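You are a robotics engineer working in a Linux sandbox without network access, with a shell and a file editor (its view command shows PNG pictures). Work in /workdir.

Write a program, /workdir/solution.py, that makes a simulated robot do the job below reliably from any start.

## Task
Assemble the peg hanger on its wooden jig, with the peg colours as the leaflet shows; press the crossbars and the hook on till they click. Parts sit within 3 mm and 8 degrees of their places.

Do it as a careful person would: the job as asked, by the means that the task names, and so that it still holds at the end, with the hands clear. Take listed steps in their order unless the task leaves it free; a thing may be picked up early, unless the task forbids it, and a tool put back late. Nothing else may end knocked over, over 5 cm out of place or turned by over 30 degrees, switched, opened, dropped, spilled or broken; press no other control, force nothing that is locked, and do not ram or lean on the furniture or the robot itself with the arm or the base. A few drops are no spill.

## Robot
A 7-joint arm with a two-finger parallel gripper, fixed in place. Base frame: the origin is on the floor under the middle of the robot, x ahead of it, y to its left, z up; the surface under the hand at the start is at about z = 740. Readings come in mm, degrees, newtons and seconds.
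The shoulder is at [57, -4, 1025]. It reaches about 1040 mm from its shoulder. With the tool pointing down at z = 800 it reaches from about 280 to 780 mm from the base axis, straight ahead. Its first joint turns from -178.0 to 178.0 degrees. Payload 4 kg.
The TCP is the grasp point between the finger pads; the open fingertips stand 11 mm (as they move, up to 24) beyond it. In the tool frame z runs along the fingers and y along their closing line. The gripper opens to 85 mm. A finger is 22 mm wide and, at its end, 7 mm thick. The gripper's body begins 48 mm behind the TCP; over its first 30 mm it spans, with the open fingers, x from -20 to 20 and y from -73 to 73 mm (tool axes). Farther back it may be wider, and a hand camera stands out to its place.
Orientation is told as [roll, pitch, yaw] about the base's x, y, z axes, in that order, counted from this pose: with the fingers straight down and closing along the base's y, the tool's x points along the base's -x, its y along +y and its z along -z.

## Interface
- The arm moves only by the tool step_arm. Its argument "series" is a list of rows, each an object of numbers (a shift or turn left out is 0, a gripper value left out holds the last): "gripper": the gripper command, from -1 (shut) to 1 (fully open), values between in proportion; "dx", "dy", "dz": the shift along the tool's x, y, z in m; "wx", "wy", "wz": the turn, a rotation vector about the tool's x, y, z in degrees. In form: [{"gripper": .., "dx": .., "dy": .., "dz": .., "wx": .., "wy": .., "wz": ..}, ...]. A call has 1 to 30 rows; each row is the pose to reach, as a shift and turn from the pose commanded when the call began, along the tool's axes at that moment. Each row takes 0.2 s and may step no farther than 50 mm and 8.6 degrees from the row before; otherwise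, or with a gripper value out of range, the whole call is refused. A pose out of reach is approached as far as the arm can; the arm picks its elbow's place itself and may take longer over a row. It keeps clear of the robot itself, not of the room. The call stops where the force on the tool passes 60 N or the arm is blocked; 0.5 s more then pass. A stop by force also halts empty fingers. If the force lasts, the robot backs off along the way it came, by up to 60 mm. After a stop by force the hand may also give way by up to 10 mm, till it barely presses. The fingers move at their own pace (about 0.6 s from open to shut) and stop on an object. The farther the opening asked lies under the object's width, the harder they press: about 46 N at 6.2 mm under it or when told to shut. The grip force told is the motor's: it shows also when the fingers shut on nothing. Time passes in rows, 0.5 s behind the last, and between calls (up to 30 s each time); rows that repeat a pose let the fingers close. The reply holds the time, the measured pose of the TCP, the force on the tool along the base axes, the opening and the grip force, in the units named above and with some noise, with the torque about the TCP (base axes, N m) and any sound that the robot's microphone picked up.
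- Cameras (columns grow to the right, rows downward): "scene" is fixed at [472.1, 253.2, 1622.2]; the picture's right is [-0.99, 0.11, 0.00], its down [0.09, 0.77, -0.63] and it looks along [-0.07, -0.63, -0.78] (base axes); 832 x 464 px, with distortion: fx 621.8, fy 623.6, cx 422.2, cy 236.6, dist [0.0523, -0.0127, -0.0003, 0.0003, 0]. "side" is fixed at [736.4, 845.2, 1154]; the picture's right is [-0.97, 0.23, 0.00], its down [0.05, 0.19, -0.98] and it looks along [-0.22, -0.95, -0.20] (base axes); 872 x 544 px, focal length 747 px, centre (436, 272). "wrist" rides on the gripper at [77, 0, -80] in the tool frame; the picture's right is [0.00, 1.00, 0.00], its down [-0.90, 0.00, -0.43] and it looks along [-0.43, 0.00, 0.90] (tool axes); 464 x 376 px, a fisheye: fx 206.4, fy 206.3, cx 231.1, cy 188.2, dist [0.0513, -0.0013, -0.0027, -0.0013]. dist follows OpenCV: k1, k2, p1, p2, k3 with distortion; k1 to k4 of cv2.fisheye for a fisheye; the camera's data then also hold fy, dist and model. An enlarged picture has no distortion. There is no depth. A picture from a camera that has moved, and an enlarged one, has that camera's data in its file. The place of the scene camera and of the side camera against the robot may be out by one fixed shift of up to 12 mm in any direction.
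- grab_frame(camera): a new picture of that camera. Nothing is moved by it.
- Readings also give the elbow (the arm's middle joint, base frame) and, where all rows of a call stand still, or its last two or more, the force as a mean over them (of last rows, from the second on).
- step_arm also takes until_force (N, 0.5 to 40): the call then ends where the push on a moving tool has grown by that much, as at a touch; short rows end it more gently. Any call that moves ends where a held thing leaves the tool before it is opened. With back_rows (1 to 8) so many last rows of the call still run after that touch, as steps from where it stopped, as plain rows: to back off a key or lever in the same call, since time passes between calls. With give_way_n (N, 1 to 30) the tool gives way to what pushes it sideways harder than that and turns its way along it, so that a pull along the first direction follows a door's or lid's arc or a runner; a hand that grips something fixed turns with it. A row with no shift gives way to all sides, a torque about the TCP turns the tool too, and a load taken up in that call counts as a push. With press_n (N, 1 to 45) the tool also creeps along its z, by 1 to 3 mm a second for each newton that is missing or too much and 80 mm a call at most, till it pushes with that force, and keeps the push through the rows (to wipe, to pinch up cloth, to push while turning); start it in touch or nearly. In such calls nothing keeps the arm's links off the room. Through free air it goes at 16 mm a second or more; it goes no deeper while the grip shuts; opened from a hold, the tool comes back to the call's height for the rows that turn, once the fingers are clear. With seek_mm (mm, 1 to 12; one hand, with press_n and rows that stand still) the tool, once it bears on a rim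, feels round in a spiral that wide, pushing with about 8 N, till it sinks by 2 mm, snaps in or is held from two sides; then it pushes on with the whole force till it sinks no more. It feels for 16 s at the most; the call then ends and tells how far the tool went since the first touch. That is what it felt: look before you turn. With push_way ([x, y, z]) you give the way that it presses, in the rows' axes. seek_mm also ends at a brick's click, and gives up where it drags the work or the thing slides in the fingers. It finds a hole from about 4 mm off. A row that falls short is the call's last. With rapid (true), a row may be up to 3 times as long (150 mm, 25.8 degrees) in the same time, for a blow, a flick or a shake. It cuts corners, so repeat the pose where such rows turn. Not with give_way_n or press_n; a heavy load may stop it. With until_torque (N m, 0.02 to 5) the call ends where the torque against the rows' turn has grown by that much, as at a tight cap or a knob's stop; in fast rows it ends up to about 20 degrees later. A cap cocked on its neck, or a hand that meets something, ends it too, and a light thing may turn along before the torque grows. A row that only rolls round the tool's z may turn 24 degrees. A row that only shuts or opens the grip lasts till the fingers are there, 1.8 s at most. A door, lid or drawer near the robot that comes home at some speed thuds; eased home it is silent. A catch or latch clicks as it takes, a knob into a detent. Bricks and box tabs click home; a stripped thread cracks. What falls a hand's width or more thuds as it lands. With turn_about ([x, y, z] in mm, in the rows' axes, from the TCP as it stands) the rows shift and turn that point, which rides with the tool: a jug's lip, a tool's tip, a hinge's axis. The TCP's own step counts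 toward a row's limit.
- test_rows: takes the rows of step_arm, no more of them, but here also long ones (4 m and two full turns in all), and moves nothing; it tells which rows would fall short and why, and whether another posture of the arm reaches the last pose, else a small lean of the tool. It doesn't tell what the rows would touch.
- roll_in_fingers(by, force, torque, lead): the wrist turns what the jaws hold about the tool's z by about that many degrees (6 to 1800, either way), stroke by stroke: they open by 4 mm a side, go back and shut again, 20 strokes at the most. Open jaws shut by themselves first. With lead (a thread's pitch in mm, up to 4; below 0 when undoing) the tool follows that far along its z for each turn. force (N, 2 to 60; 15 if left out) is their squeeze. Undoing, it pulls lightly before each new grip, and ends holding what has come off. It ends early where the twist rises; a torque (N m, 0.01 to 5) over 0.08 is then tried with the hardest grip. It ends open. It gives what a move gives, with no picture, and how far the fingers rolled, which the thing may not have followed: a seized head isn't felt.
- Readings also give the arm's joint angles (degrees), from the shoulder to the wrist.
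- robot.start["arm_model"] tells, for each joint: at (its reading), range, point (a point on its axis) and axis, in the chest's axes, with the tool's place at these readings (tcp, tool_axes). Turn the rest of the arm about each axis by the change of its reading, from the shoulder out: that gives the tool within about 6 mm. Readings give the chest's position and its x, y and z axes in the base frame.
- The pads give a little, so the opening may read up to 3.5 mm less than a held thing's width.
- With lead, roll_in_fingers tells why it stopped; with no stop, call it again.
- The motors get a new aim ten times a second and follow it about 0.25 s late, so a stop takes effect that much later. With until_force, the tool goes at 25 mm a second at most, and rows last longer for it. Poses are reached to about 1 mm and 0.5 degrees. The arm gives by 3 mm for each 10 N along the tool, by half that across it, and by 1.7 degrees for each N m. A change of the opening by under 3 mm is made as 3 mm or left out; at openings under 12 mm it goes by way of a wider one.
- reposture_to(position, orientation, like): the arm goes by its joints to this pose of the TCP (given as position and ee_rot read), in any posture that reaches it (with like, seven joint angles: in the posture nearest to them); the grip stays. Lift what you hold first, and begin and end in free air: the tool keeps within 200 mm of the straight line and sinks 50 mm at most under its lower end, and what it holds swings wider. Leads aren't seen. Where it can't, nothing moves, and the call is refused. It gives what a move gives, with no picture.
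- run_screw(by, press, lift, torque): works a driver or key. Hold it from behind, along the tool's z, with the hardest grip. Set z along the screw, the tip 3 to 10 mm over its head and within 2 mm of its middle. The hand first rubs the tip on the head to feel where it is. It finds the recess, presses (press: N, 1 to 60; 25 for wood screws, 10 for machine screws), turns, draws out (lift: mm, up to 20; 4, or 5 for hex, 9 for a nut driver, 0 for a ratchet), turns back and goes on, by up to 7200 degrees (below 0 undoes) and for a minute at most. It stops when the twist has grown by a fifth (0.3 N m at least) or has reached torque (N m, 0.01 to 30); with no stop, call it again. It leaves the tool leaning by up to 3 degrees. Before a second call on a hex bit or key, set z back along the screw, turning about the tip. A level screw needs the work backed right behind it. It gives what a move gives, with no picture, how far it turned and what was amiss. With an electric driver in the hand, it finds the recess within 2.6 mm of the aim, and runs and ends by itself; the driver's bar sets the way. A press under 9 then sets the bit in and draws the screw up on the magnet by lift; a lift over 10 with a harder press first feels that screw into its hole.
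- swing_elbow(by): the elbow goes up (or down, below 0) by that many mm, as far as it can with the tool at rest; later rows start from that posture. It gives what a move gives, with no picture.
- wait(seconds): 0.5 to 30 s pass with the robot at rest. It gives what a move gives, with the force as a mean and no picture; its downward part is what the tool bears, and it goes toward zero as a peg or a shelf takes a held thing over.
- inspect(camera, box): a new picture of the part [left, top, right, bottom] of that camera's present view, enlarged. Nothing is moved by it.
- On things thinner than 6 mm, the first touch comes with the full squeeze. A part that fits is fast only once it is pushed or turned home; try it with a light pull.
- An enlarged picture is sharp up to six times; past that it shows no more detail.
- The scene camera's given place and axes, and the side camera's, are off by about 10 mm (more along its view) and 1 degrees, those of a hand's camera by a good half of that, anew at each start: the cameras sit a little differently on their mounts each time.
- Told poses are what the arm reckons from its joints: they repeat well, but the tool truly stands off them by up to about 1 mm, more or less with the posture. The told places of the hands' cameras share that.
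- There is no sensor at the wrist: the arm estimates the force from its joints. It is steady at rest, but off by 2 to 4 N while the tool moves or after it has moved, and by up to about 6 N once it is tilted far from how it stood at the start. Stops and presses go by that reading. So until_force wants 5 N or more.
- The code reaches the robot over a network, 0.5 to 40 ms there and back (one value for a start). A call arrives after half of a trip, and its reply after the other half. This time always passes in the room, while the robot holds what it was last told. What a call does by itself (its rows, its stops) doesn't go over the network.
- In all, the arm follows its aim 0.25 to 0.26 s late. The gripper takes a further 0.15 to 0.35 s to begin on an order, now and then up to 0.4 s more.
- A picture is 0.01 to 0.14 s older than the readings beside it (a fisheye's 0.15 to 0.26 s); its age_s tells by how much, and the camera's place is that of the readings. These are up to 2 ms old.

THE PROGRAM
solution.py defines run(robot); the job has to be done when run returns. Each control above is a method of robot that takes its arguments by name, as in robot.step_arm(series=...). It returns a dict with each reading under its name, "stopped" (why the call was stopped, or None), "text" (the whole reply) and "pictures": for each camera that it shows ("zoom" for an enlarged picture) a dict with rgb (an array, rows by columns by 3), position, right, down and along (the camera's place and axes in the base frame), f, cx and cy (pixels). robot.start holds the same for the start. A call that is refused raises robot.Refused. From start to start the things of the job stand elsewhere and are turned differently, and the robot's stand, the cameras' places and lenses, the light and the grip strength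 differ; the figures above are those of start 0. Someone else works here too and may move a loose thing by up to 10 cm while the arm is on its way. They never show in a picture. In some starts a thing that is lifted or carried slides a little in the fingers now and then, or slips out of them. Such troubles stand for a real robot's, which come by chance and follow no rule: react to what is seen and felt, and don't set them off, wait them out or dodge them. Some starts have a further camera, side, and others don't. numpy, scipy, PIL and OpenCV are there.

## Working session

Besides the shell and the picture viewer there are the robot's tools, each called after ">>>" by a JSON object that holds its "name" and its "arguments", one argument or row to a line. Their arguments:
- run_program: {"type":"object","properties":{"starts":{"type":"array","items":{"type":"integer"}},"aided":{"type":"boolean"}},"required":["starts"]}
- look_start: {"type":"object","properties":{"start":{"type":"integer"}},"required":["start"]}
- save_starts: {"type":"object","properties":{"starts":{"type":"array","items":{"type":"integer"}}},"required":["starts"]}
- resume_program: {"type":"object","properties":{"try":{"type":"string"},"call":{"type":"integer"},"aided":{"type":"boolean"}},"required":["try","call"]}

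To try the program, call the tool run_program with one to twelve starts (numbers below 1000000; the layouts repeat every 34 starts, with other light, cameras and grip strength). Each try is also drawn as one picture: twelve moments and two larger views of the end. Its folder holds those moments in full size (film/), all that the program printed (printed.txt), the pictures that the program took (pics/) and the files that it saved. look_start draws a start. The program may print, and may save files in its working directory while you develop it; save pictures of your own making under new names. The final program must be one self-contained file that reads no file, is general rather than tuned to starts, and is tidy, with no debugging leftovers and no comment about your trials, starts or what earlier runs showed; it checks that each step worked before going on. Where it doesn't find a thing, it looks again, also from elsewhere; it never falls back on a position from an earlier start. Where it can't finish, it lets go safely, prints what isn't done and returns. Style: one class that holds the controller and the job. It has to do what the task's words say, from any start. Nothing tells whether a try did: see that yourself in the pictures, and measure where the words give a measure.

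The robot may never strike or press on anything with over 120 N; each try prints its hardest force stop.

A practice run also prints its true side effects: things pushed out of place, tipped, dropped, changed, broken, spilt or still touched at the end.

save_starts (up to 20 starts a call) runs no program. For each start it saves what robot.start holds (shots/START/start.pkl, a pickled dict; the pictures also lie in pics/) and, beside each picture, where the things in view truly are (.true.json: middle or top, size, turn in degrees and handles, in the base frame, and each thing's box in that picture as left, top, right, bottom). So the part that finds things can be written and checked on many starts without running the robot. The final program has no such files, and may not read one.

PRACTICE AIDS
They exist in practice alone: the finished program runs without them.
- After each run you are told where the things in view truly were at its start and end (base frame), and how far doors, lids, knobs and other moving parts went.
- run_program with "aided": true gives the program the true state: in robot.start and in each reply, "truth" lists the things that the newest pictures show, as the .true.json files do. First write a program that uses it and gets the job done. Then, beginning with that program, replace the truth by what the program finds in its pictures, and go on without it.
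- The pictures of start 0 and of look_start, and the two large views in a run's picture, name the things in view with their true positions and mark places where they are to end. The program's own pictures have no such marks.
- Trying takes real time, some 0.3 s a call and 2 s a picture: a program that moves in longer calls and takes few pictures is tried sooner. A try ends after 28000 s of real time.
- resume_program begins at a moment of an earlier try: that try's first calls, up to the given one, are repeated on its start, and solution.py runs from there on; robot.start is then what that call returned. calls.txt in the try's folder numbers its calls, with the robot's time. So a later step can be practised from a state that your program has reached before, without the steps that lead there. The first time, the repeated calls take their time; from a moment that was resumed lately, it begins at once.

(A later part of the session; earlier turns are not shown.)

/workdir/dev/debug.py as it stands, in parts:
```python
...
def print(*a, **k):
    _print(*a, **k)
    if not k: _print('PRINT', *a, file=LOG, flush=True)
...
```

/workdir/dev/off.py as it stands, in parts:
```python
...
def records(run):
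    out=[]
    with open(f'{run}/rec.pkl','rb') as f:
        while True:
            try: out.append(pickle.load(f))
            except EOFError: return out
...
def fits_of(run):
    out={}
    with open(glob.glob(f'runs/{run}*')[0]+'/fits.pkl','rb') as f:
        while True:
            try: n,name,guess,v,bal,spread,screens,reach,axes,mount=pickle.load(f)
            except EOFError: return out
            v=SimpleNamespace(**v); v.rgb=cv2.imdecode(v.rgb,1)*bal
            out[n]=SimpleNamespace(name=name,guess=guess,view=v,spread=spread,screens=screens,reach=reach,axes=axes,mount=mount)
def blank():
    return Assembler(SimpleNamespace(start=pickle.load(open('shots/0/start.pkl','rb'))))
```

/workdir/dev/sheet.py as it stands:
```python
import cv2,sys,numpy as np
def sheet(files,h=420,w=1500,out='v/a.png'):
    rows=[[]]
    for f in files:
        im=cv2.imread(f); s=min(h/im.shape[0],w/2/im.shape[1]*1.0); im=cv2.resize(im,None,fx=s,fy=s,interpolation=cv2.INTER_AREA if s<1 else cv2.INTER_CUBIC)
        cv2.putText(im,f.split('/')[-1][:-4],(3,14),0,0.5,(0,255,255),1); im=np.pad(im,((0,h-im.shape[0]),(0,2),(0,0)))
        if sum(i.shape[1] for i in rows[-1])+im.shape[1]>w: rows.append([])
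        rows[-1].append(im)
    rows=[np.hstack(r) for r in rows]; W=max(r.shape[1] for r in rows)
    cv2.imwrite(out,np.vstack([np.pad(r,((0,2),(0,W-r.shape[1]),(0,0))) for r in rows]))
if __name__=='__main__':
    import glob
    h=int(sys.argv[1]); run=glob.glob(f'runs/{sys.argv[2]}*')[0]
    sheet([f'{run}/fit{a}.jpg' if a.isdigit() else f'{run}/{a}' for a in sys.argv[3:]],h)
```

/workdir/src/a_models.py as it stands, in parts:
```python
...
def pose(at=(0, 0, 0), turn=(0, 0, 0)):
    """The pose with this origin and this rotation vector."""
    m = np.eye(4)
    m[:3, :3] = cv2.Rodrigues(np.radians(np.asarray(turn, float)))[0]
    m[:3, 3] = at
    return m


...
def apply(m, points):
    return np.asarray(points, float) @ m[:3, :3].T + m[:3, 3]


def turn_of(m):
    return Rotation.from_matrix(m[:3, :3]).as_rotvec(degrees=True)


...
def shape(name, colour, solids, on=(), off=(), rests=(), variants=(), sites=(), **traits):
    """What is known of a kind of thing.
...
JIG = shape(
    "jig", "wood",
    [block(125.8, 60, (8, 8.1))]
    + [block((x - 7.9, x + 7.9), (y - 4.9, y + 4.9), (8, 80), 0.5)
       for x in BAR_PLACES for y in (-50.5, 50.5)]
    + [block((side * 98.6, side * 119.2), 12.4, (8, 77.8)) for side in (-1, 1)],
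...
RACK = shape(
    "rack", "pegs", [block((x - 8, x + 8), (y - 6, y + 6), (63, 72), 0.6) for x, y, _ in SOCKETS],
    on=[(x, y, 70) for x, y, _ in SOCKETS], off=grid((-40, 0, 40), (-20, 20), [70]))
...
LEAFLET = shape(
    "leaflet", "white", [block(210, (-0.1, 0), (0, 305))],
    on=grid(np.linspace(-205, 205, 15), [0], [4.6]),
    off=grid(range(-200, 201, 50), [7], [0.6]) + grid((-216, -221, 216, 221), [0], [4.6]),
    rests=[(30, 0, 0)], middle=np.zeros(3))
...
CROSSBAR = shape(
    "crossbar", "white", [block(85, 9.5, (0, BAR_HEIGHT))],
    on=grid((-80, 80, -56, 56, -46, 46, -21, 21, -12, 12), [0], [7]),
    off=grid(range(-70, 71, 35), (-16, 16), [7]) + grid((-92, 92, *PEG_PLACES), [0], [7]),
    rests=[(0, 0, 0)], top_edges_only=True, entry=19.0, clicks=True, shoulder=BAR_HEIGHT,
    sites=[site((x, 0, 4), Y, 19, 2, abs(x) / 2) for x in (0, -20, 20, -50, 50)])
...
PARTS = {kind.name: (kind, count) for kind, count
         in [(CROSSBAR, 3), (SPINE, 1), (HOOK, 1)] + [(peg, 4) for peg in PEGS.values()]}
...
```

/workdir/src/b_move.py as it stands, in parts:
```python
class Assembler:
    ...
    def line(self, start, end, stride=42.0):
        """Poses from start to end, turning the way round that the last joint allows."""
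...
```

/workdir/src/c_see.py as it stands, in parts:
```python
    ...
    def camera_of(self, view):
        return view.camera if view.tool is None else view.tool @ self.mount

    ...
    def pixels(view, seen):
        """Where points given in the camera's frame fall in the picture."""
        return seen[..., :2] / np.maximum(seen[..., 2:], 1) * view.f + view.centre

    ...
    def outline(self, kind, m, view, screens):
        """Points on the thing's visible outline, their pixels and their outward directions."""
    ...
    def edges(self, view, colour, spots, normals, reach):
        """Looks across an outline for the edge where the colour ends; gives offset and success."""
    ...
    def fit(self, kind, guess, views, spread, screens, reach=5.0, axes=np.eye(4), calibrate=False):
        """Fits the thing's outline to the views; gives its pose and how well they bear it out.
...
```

View /workdir/runs/020_start0/film.png

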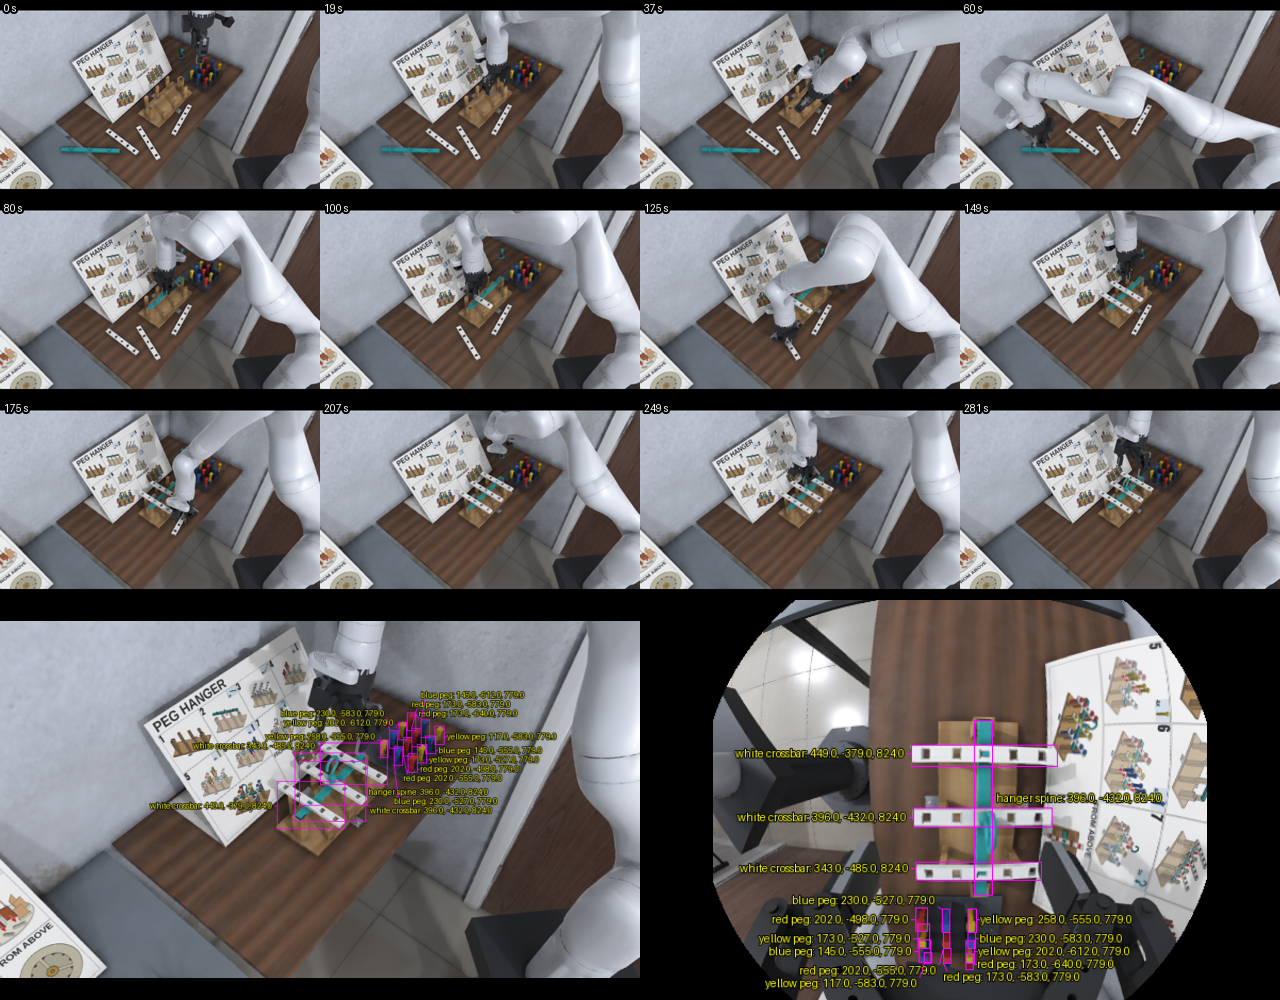

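```bash
cd /workdir && sed -n '/PICK hook/,$p' runs/020_start0/log.txt | cut -c1-190; echo; grep -B7 -A1 PRINT runs/020_start3/log.txt | cut -c1-190 | head -60
```

```text
#130 PICK hook [-348.8 -161.7 9.5][-84.4 51.5 -47.2] site [0 0 17] w 16 side 1 tilt -42 cost 38 -> [312.1 51.9 -0][0 0 -60]
#132  step28 g26 [-284.1 -128.9 77.7] psi -153 lean 42 err [0.3 -0.3 -0.5] 0.2 F [0 0 -2] op 27.1  
#133  fit33 hook v1 sup 0.82 [-348.9 -161 9.5][-84.4 51.4 -47.1] d [-0.2 0.7 -0] [0 -0 0.2]
#134  step3  [-290.5 -130.9 70.4] psi -153 lean 42 err [0.1 -0.1 -0.4] 0.2 F [0 1 0] op 27.1  
#135  step17 uf [-326.4 -148.8 26.1] psi -153 lean 42 err [-0.2 0.5 -0.1] 0.2 F [1 1 2] op 27.1  
#136  step3 g0 [-326.4 -148.8 26.1] psi -153 lean 42 err [-0.2 0.5 -0.1] 0.2 F [1 1 2] op 15.2  
#137  step6  [-326.1 -149.2 66.2] psi -153 lean 42 err [0.1 0.1 0] 0.2 F [1 2 -2] op 15.2  
#137 SET_DOWN
#138  step23  [295.5 42.9 52.6] psi -150 lean 53 err [-0.3 0.4 -1.5] 0.2 F [0 -1 1] op 15.2  
#139  fit34 hook v1 sup 0.90 [19.1 -0.2 24.2][-128.6 -125.4 -0.5] d [0.2 0.1 0] [0.6 0.2 -1.4]
#140  step3  [294.9 42.7 39.2] psi -152 lean 53 err [-0.4 -0.1 0] 0.3 F [1 0 0] op 15.2  
#141  step11 uf [295 42.5 25.1] psi -152 lean 53 err [-0.3 -0.3 4.4] 0.4 F [1 0 2] op 15.2 stopped in row 11: the force on the tool chan ["stopped in row 11: the force on the tool changed by
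#142  step2  [295.1 42.5 25.1] psi -152 lean 53 err [0.1 -0.1 0.3] 0.0 F [1 0 1] op 15.2  
#143  step3 g24 [295.1 42.5 25.1] psi -152 lean 53 err [0.1 -0.1 0.3] 0.0 F [1 0 1] op 24.1  
#144  step8  [245.7 15.8 66.6] psi -152 lean 53 err [0.1 -0.4 -0.4] 0.0 F [2 0 -1] op 24.1  
#144 PICK hook [311.8 51.5 0][0 -0 -60.1] site [0 0 24] w 6 side -1 tilt 0 cost 0 -> [0 0 88][0 0 0]
#146  step27 g22 [312 51.6 113.6] psi 120 lean 0 err [0.2 0.1 0.1] 0.2 F [0 0 -1] op 20.8  
#147  fit35 hook v1 sup 0.96 [312.4 52.3 0][-0.1 -0 -60] d [0.6 0.8 0] [-0.1 0 0.1]
#148  step3  [312.6 51.8 103.3] psi 120 lean 0 err [0.2 -0.5 -0.2] 0.3 F [1 1 0] op 20.8  
#149  step17 uf [312.1 52.3 43.7] psi 120 lean 0 err [-0.3 0 0.2] 0.3 F [0 0 -1] op 20.8  
#150  step3 g0 [312.4 52.5 44] psi 120 lean 0 err [0 0.2 0.5] 0.1 F [0 0 -1] op 6.3  
#151  step7  [312.2 52.3 83.5] psi 120 lean 0 err [-0.2 0 0] 0.2 F [0 0 -2] op 6.3  
#151 INSERT hook
#152  step14  [-0.3 0.6 159.2] psi 180 lean 0 err [-0.1 0.6 0.2] 0.3 F [1 0 -1] op 6.3  
#153  fit36 hook v1 sup 0.51 [0.1 0 43.9][179.6 -0.1 0.6] d [0.2 -0.3 -0.1] [-0.2 -0.3 -0.1]
#154  fit72 spine v1 sup 0.87 [-0.7 -0.5 70][-0 -0 -0.1] d [-0.7 -0.5 -0] [-0 -0 -0.1]
#155  step3  [-1.3 -0.3 146.9] psi 180 lean 0 err [-0.2 0.5 0.1] 0.2 F [1 0 1] op 6.3  
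#156  step8 uf [-1.5 -1.1 140.4] psi 180 lean 0 err [-0.4 -0.3 0.1] 0.2 F [1 0 1] op 6.3  
#157  step10 uf [-1.5 -1.1 133.4] psi 180 lean 0 err [-0.4 -0.3 4.1] 0.2 F [1 0 3] op 6.3 stopped in row 10: the force on the tool chan ["stopped in row 10: the force on the tool changed by 
#157   in at [-0.3 -0.4 1.6][-0.1 -0 -0.1]
#158  step3  [-1.5 -1.1 133.3] psi 180 lean 0 err [-0 -0 2.9] 0.0 F [0 1 7] op 6.3  
#159  step3  [-1.5 -1.1 133.2] psi 180 lean 0 err [-0 -0 5.8] 0.0 F [-1 3 12] op 6.3  
#160  step3  [-1.5 -1.1 133.1] psi 180 lean 0 err [-0 -0 8.7] 0.1 F [-2 4 17] op 6.3  
#161  step3  [-1.3 -0.8 132.2] psi 180 lean 0 err [0.1 0.3 10.8] 0.1 F [-3 5 19] op 6.3  ['heard: snap']
#162  step2  [-1.3 -0.8 132.2] psi 180 lean 0 err [0 0 1.5] 0.0 F [0 1 5] op 6.3  
#163  step3 g14 [-1.2 -0.8 130.3] psi 180 lean 0 err [0.1 0.1 -0.4] 0.0 F [0 0 0] op 13.9  
#164  step7  [-1 -1 200.2] psi 180 lean 0 err [0.4 -0.3 -0.1] 0.0 F [1 0 -1] op 13.9  
#165  fit73 hook v1 sup 0.54 [-0.5 -0.6 88.9][1 -0.5 -3.5] d [-0.1 -0.7 0.9] [1 -0.5 -3.4]
#165 REVIEW
#167  step31 g85 [-15.8 30.3 247.6] psi 0 lean 15 err [0.5 0.3 -0.2] 0.3 F [0 1 0] op 85.1  
#169  step20 g85 [-0 64.9 243.7] psi 90 lean 20 err [-0 -0.1 0.2] 0.2 F [1 1 -1] op 85.1  
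#171  step20 g85 [16.3 29.5 247.4] psi 180 lean 15 err [-0 -0.5 -0.4] 0.2 F [-2 2 0] op 85.1  
#172  fit74 spine v3 sup 0.96 [-0.3 -0.6 69.6][-0.2 0.1 -0] d [-0.2 -0.6 -0.4] [-0.2 0.1 -0]
#172  fit75 crossbar v3 sup 0.88 [74.4 -0.8 80.8][-0.8 -1 89.7] d [-0.6 -0.8 0.8] [0.1 -1.1 -0.3]
#172  fit76 crossbar v3 sup 0.90 [-0.5 -0.8 81][0.7 0.7 90] d [-0.5 -0.8 1] [0 0.9 0]
#172  fit77 crossbar v3 sup 0.96 [-75.8 -0.6 80.8][-4.1 4.1 -89.6] d [-0.4 -0.6 0.7] [-0 5.2 0.3]
#172  fit78 hook v3 sup 0.61 [-0.6 -1.3 90][-0.8 0.1 -0.5] d [-0.5 -0.8 2] [-0.8 0.1 -0.5]
PRINT The hanger is assembled.
PRINT calls 172 cpu 12 clock 280.8

#115  step4  [-74.7 17.2 133] psi 90 lean 9 err [-0.4 0 0.5] 0.3 F [0 0 -1] op 18.8  
#116  step8 uf [-74.6 17.7 126.3] psi 90 lean 9 err [-0.4 0.5 0.3] 0.3 F [1 -1 2] op 18.8  
#117  step12 uf [-74.3 16.8 115.1] psi 90 lean 10 err [-0.1 -0.3 8.1] 0.5 F [0 3 0] op 18.8 stopped in row 10: the force on the tool chan ["stopped in row 10: the force on the tool changed b
#118  step12  [-74.1 17.3 144.4] psi 90 lean 9 err [0.1 0.2 -0.1] 0.6 F [0 2 -1] op 18.8  
#119  step3  [-75.1 18.3 144.8] psi 90 lean 9 err [-0.1 0.4 0.3] 0.6 F [-1 2 -2] op 18.8  
#120  fit68 crossbar v1 sup 0.26 [18.8 -0.2 29.3][-179.5 -0.4 -1.2] d [1.1 0 -0.3] [0 -0.4 0]
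#121  fit104 spine v1 sup 0.39 [0.1 0.3 70][0 -0 0.3] d [0.1 0.3 -0] [0 -0 0.3]
PRINT the spine is not where it should be
#122  step9  [-74.8 18.4 204.4] psi 90 lean 9 err [0.4 0.1 -0.4] 0.0 F [0 1 -1] op 18.8  
--
#223 REVIEW
#224  step6 g85 [-16.2 30.1 248.1] psi -0 lean 15 err [0.2 0.1 0.3] 0.1 F [1 0 -2] op 85.1  
#226  step20 g85 [0.1 65 243.6] psi 90 lean 20 err [0.1 -0 0.1] 0.2 F [0 2 -2] op 85.1  
#228  step20 g85 [9.6 45.2 245.1] psi 144 lean 12 err [-6.7 15.2 -2.7] 36.4 F [0 2 1] op 85.1  ['out of reach, approached as far as the arm can: row 11 (row 11: joint 6, 7 at its end (1 is a
#229  step9  [10 45.9 245.4] psi 144 lean 12 err [-6.3 15.9 -2.4] 36.4 F [1 2 -2] op 85.1  ['out of reach, approached as far as the arm can: row 1 (row 1: joint 6, 7 at its end (1 is at the 
#230  step9  [10.4 46.7 245.5] psi 144 lean 12 err [-6 16.7 -2.3] 35.9 F [0 0 -2] op 85.1  ['out of reach, approached as far as the arm can: row 1 (row 1: joint 6, 7 at its end (1 is at the 
#231  step9  [10.4 46.7 245.3] psi 144 lean 12 err [-6 16.7 -2.5] 35.9 F [0 0 -2] op 85.1  ['out of reach, approached as far as the arm can: row 1 (row 1: joint 6, 7 at its end (1 is at the 
PRINT the arm does not reach its aim
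#232  step9  [11.6 48.8 270.5] psi 144 lean 12 err [1.3 2.1 -34.8] 0.5 F [1 1 0] op 85.1  ['out of reach, approached as far as the arm can: row 4 (row 4: joint 6, 7 at its end (1 is at the s
#232 REVIEW
#234  step28 g85 [-15.8 30.4 247.5] psi -0 lean 15 err [0.6 0.4 -0.3] 0.4 F [2 2 1] op 85.1  
#236  step20 g85 [0.8 65.4 243.6] psi 90 lean 20 err [0.8 0.4 0.1] 0.3 F [1 0 1] op 85.1  
#238  step20 g85 [10.3 45.1 245.8] psi 144 lean 12 err [-6 15.1 -2] 36.3 F [2 1 0] op 85.1  ['out of reach, approached as far as the arm can: row 11 (row 11: joint 6, 7 at its end (1 is at t
#239  step9  [10.3 45.9 246.2] psi 144 lean 12 err [-6 15.9 -1.6] 36.3 F [2 0 0] op 85.1  ['out of reach, approached as far as the arm can: row 1 (row 1: joint 6, 7 at its end (1 is at the s
#240  step9  [10.9 45.8 246] psi 144 lean 12 err [-5.5 15.8 -1.8] 35.8 F [2 2 -1] op 85.1  ['out of reach, approached as far as the arm can: row 1 (row 1: joint 6, 7 at its end (1 is at the 
#241  step9  [11.9 46.4 245.8] psi 144 lean 12 err [-4.4 16.4 -2] 35.8 F [1 3 0] op 85.1  ['out of reach, approached as far as the arm can: row 1 (row 1: joint 6, 7 at its end (1 is at the s
PRINT the arm does not reach its aim
PRINT The hanger is assembled.
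PRINT calls 241 cpu 22 clock 419.8
```

```bash
cd /workdir && grep -n "PICK\|PRINT\|SURVEY\|SET_DOWN\|in at" runs/020_start3/log.txt | cut -c1-170; sed -n '/^#10[4-9]/,/^#118/p' runs/020_start3/log.txt | cut -c1-150; python dev/sheet.py 330 020_start3 66 67 68 104; python - <<'E'
exec(open('dev/off.py').read())
R=records('runs/020_start3')
for k in list(range(0,len(R),8))+[225,227,228]:
    print(k,R[k][0][:4],np.round(R[k][2].get('joint angles',[0])).astype(int),end=' | ')
E
```

```text
9:#15 SURVEY
39:#35 PICK hook [-133.8 47.4 9.5][-16.2 -124.8 114.3] site [-8 0 65] w 11 side 1 tilt 0 cost 53 -> [151.9 132.1 9.5][-72.9 -72.9 66.8]
46:#42 SET_DOWN
54:#49 PICK spine [332.9 -50.4 0][-0 0 78.9] site [0 0 5] w 16 side 1 tilt 20 cost 10 -> [0 0 70][0 0 0]
69:#63   in at [-0.1 -0.4 -0][-0.1 -0.1 -0.1]
74:#67 PICK crossbar [168.6 58.1 0][0 0 -98.3] site [0 0 4] w 19 side -1 tilt 0 cost 0 -> [75 0 80][-0 -0 -90]
88:#79   in at [0.4 0.4 1.5][-0 0.1 0.1]
97:#87 PICK crossbar [232.5 16.5 0][0 -0 87] site [0 0 4] w 19 side 1 tilt 0 cost 2 -> [0 0 80][0 0 90]
111:#99   in at [-0.4 0.1 1.3][-0 0.3 -0.1]
118:#105 PICK crossbar [271.7 -69.1 -0][0 0 -89.9] site [0 0 4] w 19 side -1 tilt 10 cost 8 -> [-75 0 80][-0 -0 -90]
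136:PRINT the spine is not where it should be
150:#134 SURVEY
167:#152 PICK crossbar [257.5 132 0][-0 0 -180] site [0 0 4] w 19 side 1 tilt 0 cost 0 -> [-75 0 80][0 0 90]
182:#165   in at [-0.3 -0.3 1.4][-0.2 0 0.1]
192:#174 PICK hook [152.6 130.3 9.5][-74.2 -71 65.1] site [0 0 10] w 16 side -1 tilt 0 cost 0 -> [287.1 114.2 9.5][-85.3 -49.3 45.1]
199:#180 SET_DOWN
207:#187 PICK hook [287.8 113.8 9.5][-85.3 -49.4 45.3] site [0 0 17] w 16 side 1 tilt -42 cost 30 -> [255.9 132.1 -0][0 0 120]
214:#194 SET_DOWN
222:#202 PICK hook [256.5 132.5 0][0 0 119.8] site [0 0 24] w 6 side 1 tilt 0 cost 0 -> [0 0 88][0 0 0]
236:#215   in at [0.3 -0 2.4][0.1 -0 -0.2]
252:PRINT the arm does not reach its aim
261:PRINT the arm does not reach its aim
262:PRINT The hanger is assembled.
263:PRINT calls 241 cpu 22 clock 419.8
#104  step8  [0.5 0.2 176.1] psi 90 lean 1 err [0.1 -0.3 -0.3] 0.0 F [1 2 -1] op 27.7  
#105  fit29 crossbar v1 sup 0.96 [0.6 -0.4 80.5][-0.2 0.1 89.9] d [-0.2 0.1 0.5] [-0.1 -0.1 -0.1]
#105 PICK crossbar [271.7 -69.1 -0][0 0 -89.9] site [0 0 4] w 19 side -1 tilt 10 cost 8 -> [-75 0 80][-0 -0 -90]
#106  step12 g29 [271.9 -57.9 96.2] psi 90 lean 10 err [0.3 0.2 -0.2] 0.2 F [0 2 1] op 27.7  
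#107  fit30 crossbar v1 sup 0.96 [271.6 -69.1 -0][-0 -0 -89.9] d [-0.1 0 -0] [-0 -0 -0]
#108  step3  [271.8 -59.6 86.4] psi 90 lean 10 err [0.3 0.3 -0.2] 0.2 F [0 2 0] op 27.7  
#109  step17 uf [271.4 -69.8 27.1] psi 90 lean 10 err [-0.2 0.5 -0.4] 0.2 F [-1 0 0] op 27.2  
#110  step3 g0 [271.4 -69.8 27.2] psi 90 lean 10 err [-0.2 0.5 -0.3] 0.2 F [0 0 1] op 18.8  
#111  step7  [271.2 -70.1 67.7] psi 90 lean 10 err [-0.4 0.2 0.2] 0.2 F [-1 2 -1] op 18.8  
#111 INSERT crossbar
#112  step16  [-74.7 -0.4 142.7] psi 90 lean 10 err [0.3 0.3 0.5] 0.2 F [-1 2 0] op 18.8  
#113  fit31 crossbar v1 sup 0.29 [-0.7 -0 27.1][-180 -0.2 0.1] d [-0.1 -0 -0.1] [0 -0.1 0.2]
#114  fit67 spine v1 sup 0.68 [0.8 -0.8 70][0 -0 -0] d [0.8 -0.8 0] [0 -0 -0]
#115  step4  [-74.7 17.2 133] psi 90 lean 9 err [-0.4 0 0.5] 0.3 F [0 0 -1] op 18.8  
#116  step8 uf [-74.6 17.7 126.3] psi 90 lean 9 err [-0.4 0.5 0.3] 0.3 F [1 -1 2] op 18.8  
#117  step12 uf [-74.3 16.8 115.1] psi 90 lean 10 err [-0.1 -0.3 8.1] 0.5 F [0 3 0] op 18.8 stopped in row 10: the force on the tool chan ["stopped in
#118  step12  [-74.1 17.3 144.4] psi 90 lean 9 err [0.1 0.2 -0.1] 0.6 F [0 2 -1] op 18.8  
0 star [-30  38 -58  77  32  82 152] | 8 step [-40  42   6  74 -17  66 -84] | 16 step [  7  38   6  73  18  53 -56] | 24 step [-43  31  -4  86   7  39 -10] | 32 step [-88  23 -17 100  -8  36  34] | 40 step [-62  60 -25  67  25  58  95] | 48 step [-32  47  -9  93   5  42   6] | 56 step [ -3  68  12  38   4  62 -52] | 64 step [-14  57  31  63  -7  69 -99] | 72 step [-18  54   3  74  -3  52 -31] | 80 step [-29  51   2  64  -2  65 -14] | 88 step [-16  58   2  50  -1  72 -31] | 96 insp [0] | 104 step [-36  45   2  64  -1  71  -7] | 112 step [-43  40   2  82  -1  49   0] | 120 insp [0] | 128 step [-17  40  20  68  -4  77 -59] | 136 insp [0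] | 144 insp [0] | 152 insp [0] | 160 insp [0] | 168 step [-44  48   2  70  -2  62   1] | 176 insp [0] | 184 step [-13  55 -11  73  11  52  16] | 192 step [-58  71 -61 114 -46 -30 -74] | 200 step [   4   78  -32   52 -109 -101   36] | 208 step [ -36   68  -63   76 -120  -71  135] | 216 step [ -57   56  -46   65 -142  -73   59] | 224 step [ -49   46  -43   60 -138  -92   57] | 232 step [ -65   80 -129   76  -89 -118  176] | 240 step [ -66   83 -129   78  -87 -118  176] | 225 insp [0] | 227 insp [0] | 228 step [ -66   83 -129   78  -87 -117  175] | [ WARN:0@0.009] global loadsave.cpp:275 findDecoder imread_('runs/020_start3/fit66.jpg'): can't open/read file: check file path/integrity
Traceback (most recent call last):
  File "/workdir/dev/sheet.py", line 14, in <module>
    sheet([f'{run}/fit{a}.jpg' if a.isdigit() else f'{run}/{a}' for a in sys.argv[3:]],h)
    ~~~~~^^^^^^^^^^^^^^^^^^^^^^^^^^^^^^^^^^^^^^^^^^^^^^^^^^^^^^^^^^^^^^^^^^^^^^^^^^^^^^^^
  File "/workdir/dev/sheet.py", line 5, in sheet
    im=cv2.imread(f); s=min(h/im.shape[0],w/2/im.shape[1]*1.0); im=cv2.resize(im,None,fx=s,fy=s,interpolation=cv2.INTER_AREA if s<1 else cv2.INTER_CUBIC)
                              ^^^^^^^^
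AttributeError: 'NoneType' object has no attribute 'shape'
```

View /workdir/v/a.png

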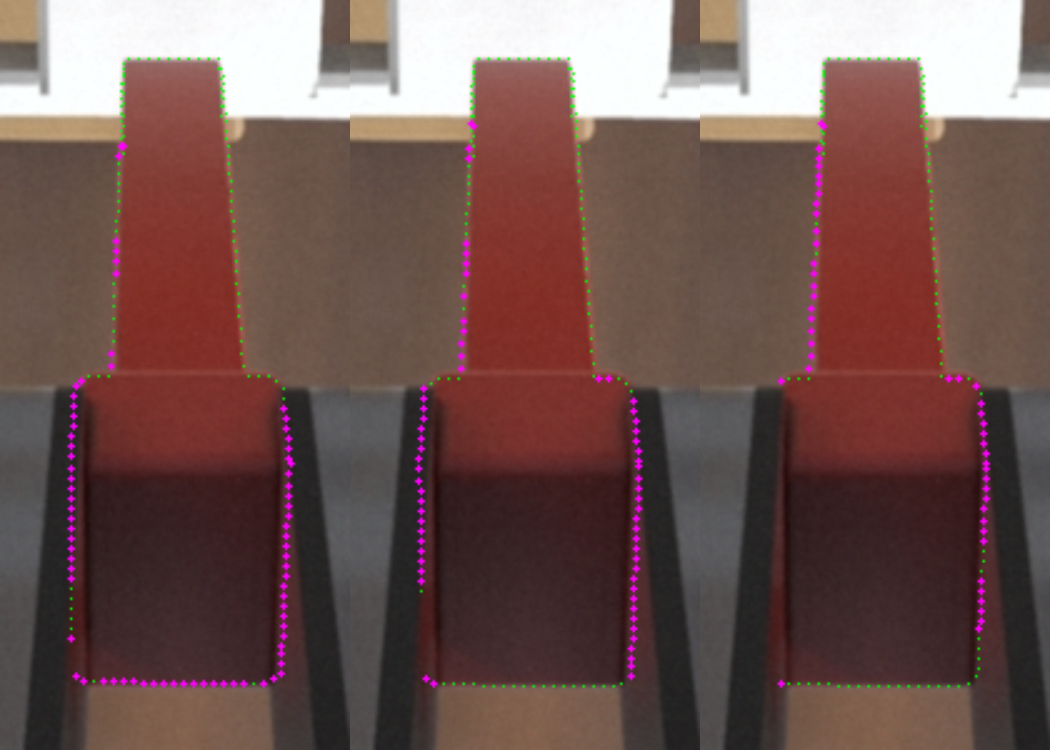

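```bash
cd /workdir && python dev/sheet.py 420 020_start3 27 31 67 68 104 2>&1 | tail -1
```

```text
(no output)
```

View /workdir/v/a.png

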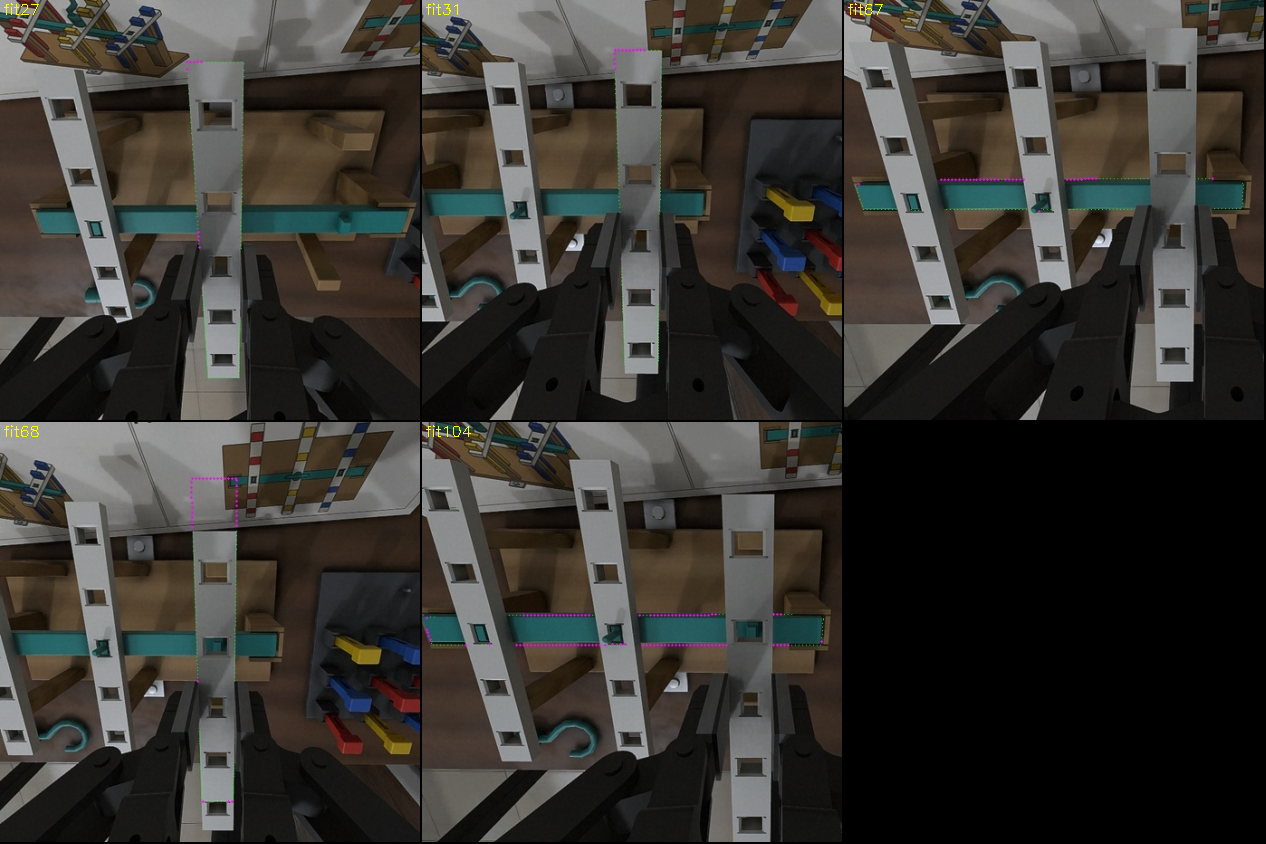

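```bash
cd /workdir && cat > dev/t_holes.py <<'E'
exec(open('dev/off.py').read())
j=blank(); ims=[]
for run,ns in (('020_start3',(27,31,30)),('020_start0',(17,21,22))):
    F=fits_of(run)
    for n in [k for k,f in F.items() if f.name=='crossbar' and f.spread is not None][:0] or ns:
        f=F[n]
        if f.name!='crossbar': print(n,f.name); continue
        j.mount=f.mount; m,s=j.fit(CROSSBAR,f.guess,[f.view],f.spread,f.screens,f.reach,f.axes)
        cam=j.camera_of(f.view)
        if (inv(m)@cam)[0,3]<0: m=m@pose(turn=Z*180)
        xs,ys=np.meshgrid(np.arange(-90,90,1/8),np.arange(-12,12,1/8))
        sp=j.pixels(f.view,apply(inv(cam)@m,np.dstack([xs,ys,xs*0+8])))
        im=cv2.remap(f.view.rgb,sp.astype(np.float32),None,cv2.INTER_CUBIC)[:,:,::-1].clip(0,255).astype(np.uint8).copy()
        for x in range(-90,90,1):
            if x%5==0: cv2.line(im,((x+90)*8,0),((x+90)*8,6 if x%10 else 12),(0,255,255),1)
        cv2.putText(im,f'{run} {n} cam {(inv(m)@cam)[:3,3].round()}',(5,185),0,0.5,(0,255,255),1)
        ims.append(im)
cv2.imwrite('v/a.png',np.vstack(ims))
E
python dev/t_holes.py
```

```text
17 spine
22 spine
```

View /workdir/v/a.png

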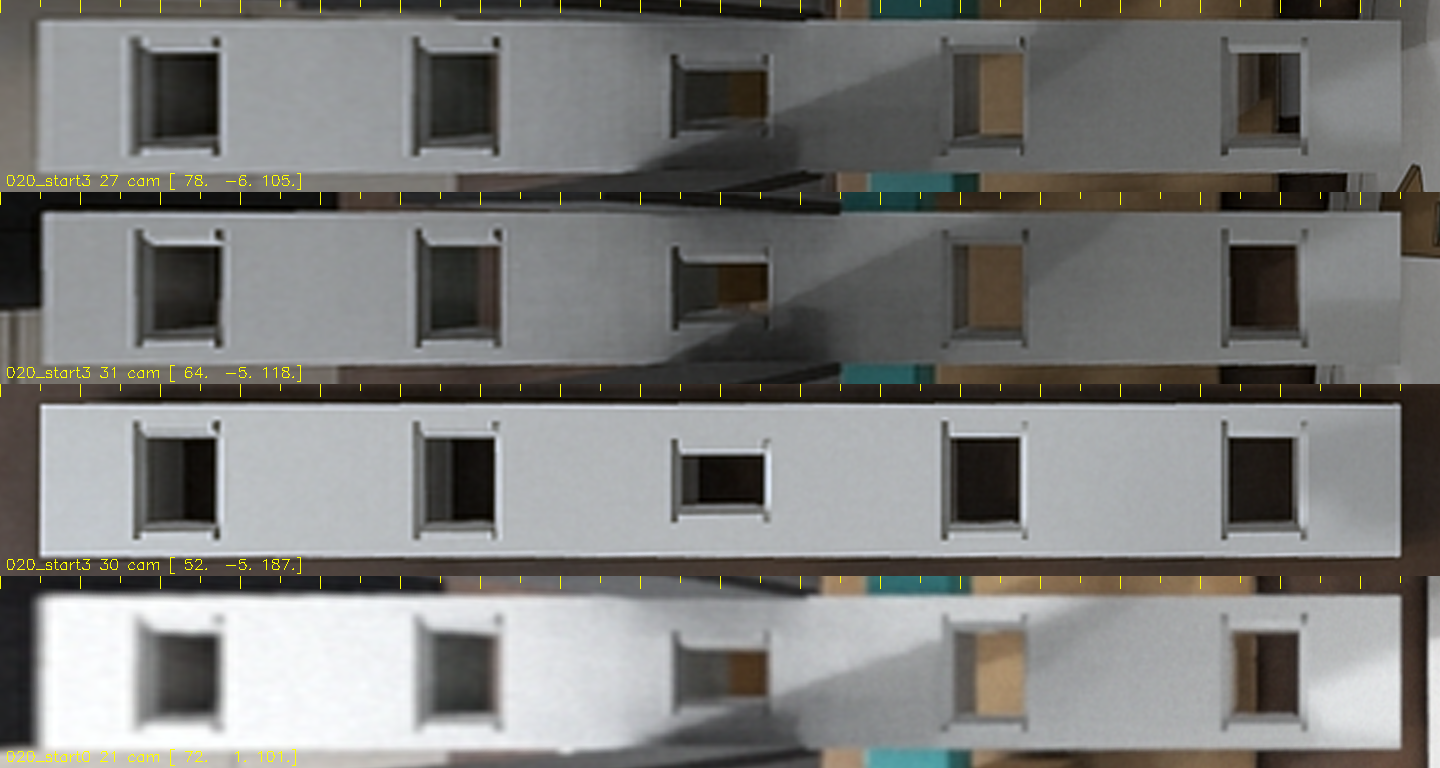

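```bash
cd /workdir && cat > dev/t_one.py <<'E'
exec(open('dev/off.py').read())
KINDS={k.name:k for k in [JIG,RACK,LEAFLET]+[p[0] for p in PARTS.values()]}
j=blank(); F=fits_of(sys.argv[1]); ims=[]
for n in map(int,sys.argv[3:]):
    f=F[n]; j.mount=f.mount; k=KINDS[f.name]
    m,s=j.fit(k,f.guess,[f.view],f.spread,f.screens,f.reach,f.axes); print(n,f.name,round(s,2),(inv(f.axes)@m)[:3,3],turn_of(inv(f.axes)@m),f.view.rgb.shape,round(f.view.f))
    z=float(sys.argv[2]); p,sp,nn=j.outline(k,m,f.view,f.screens); o,g=j.edges(f.view,k.colour,sp,nn,4)
    im=cv2.resize((255*(f.view.rgb[:,:,::-1].clip(0,255)/255)**0.7).astype(np.uint8),None,fx=z,fy=z,interpolation=cv2.INTER_CUBIC)
    for a,b,gg in zip(sp,sp+nn*o[:,None],g):
        cv2.circle(im,tuple(np.rint((a+.5)*z-.5).astype(int)),1,(0,0,255),-1)
        if gg: cv2.circle(im,tuple(np.rint((b+.5)*z-.5).astype(int)),1,(0,255,0),-1)
    lo=np.maximum((sp.min(0)-15)*z,0).astype(int); hi=((sp.max(0)+15)*z).astype(int); ims.append(im[lo[1]:hi[1],lo[0]:hi[0]])
W=max(i.shape[1] for i in ims); H=max(i.shape[0] for i in ims)
cv2.imwrite('v/a.png',np.vstack([np.pad(i,((0,2),(0,W-i.shape[1]),(0,0))) for i in ims]) if W>H else np.hstack([np.pad(i,((0,H-i.shape[0]),(0,2),(0,0))) for i in ims]))
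E
python dev/t_one.py 020_start3 3 67 104
```

```text
67 spine 0.68 [ 0.76 -0.79 70.  ] [ 0.   -0.02 -0.03] (464, 464, 3) 305
104 spine 0.39 [ 0.07  0.3  70.  ] [ 0.01 -0.01  0.34] (464, 464, 3) 308
```

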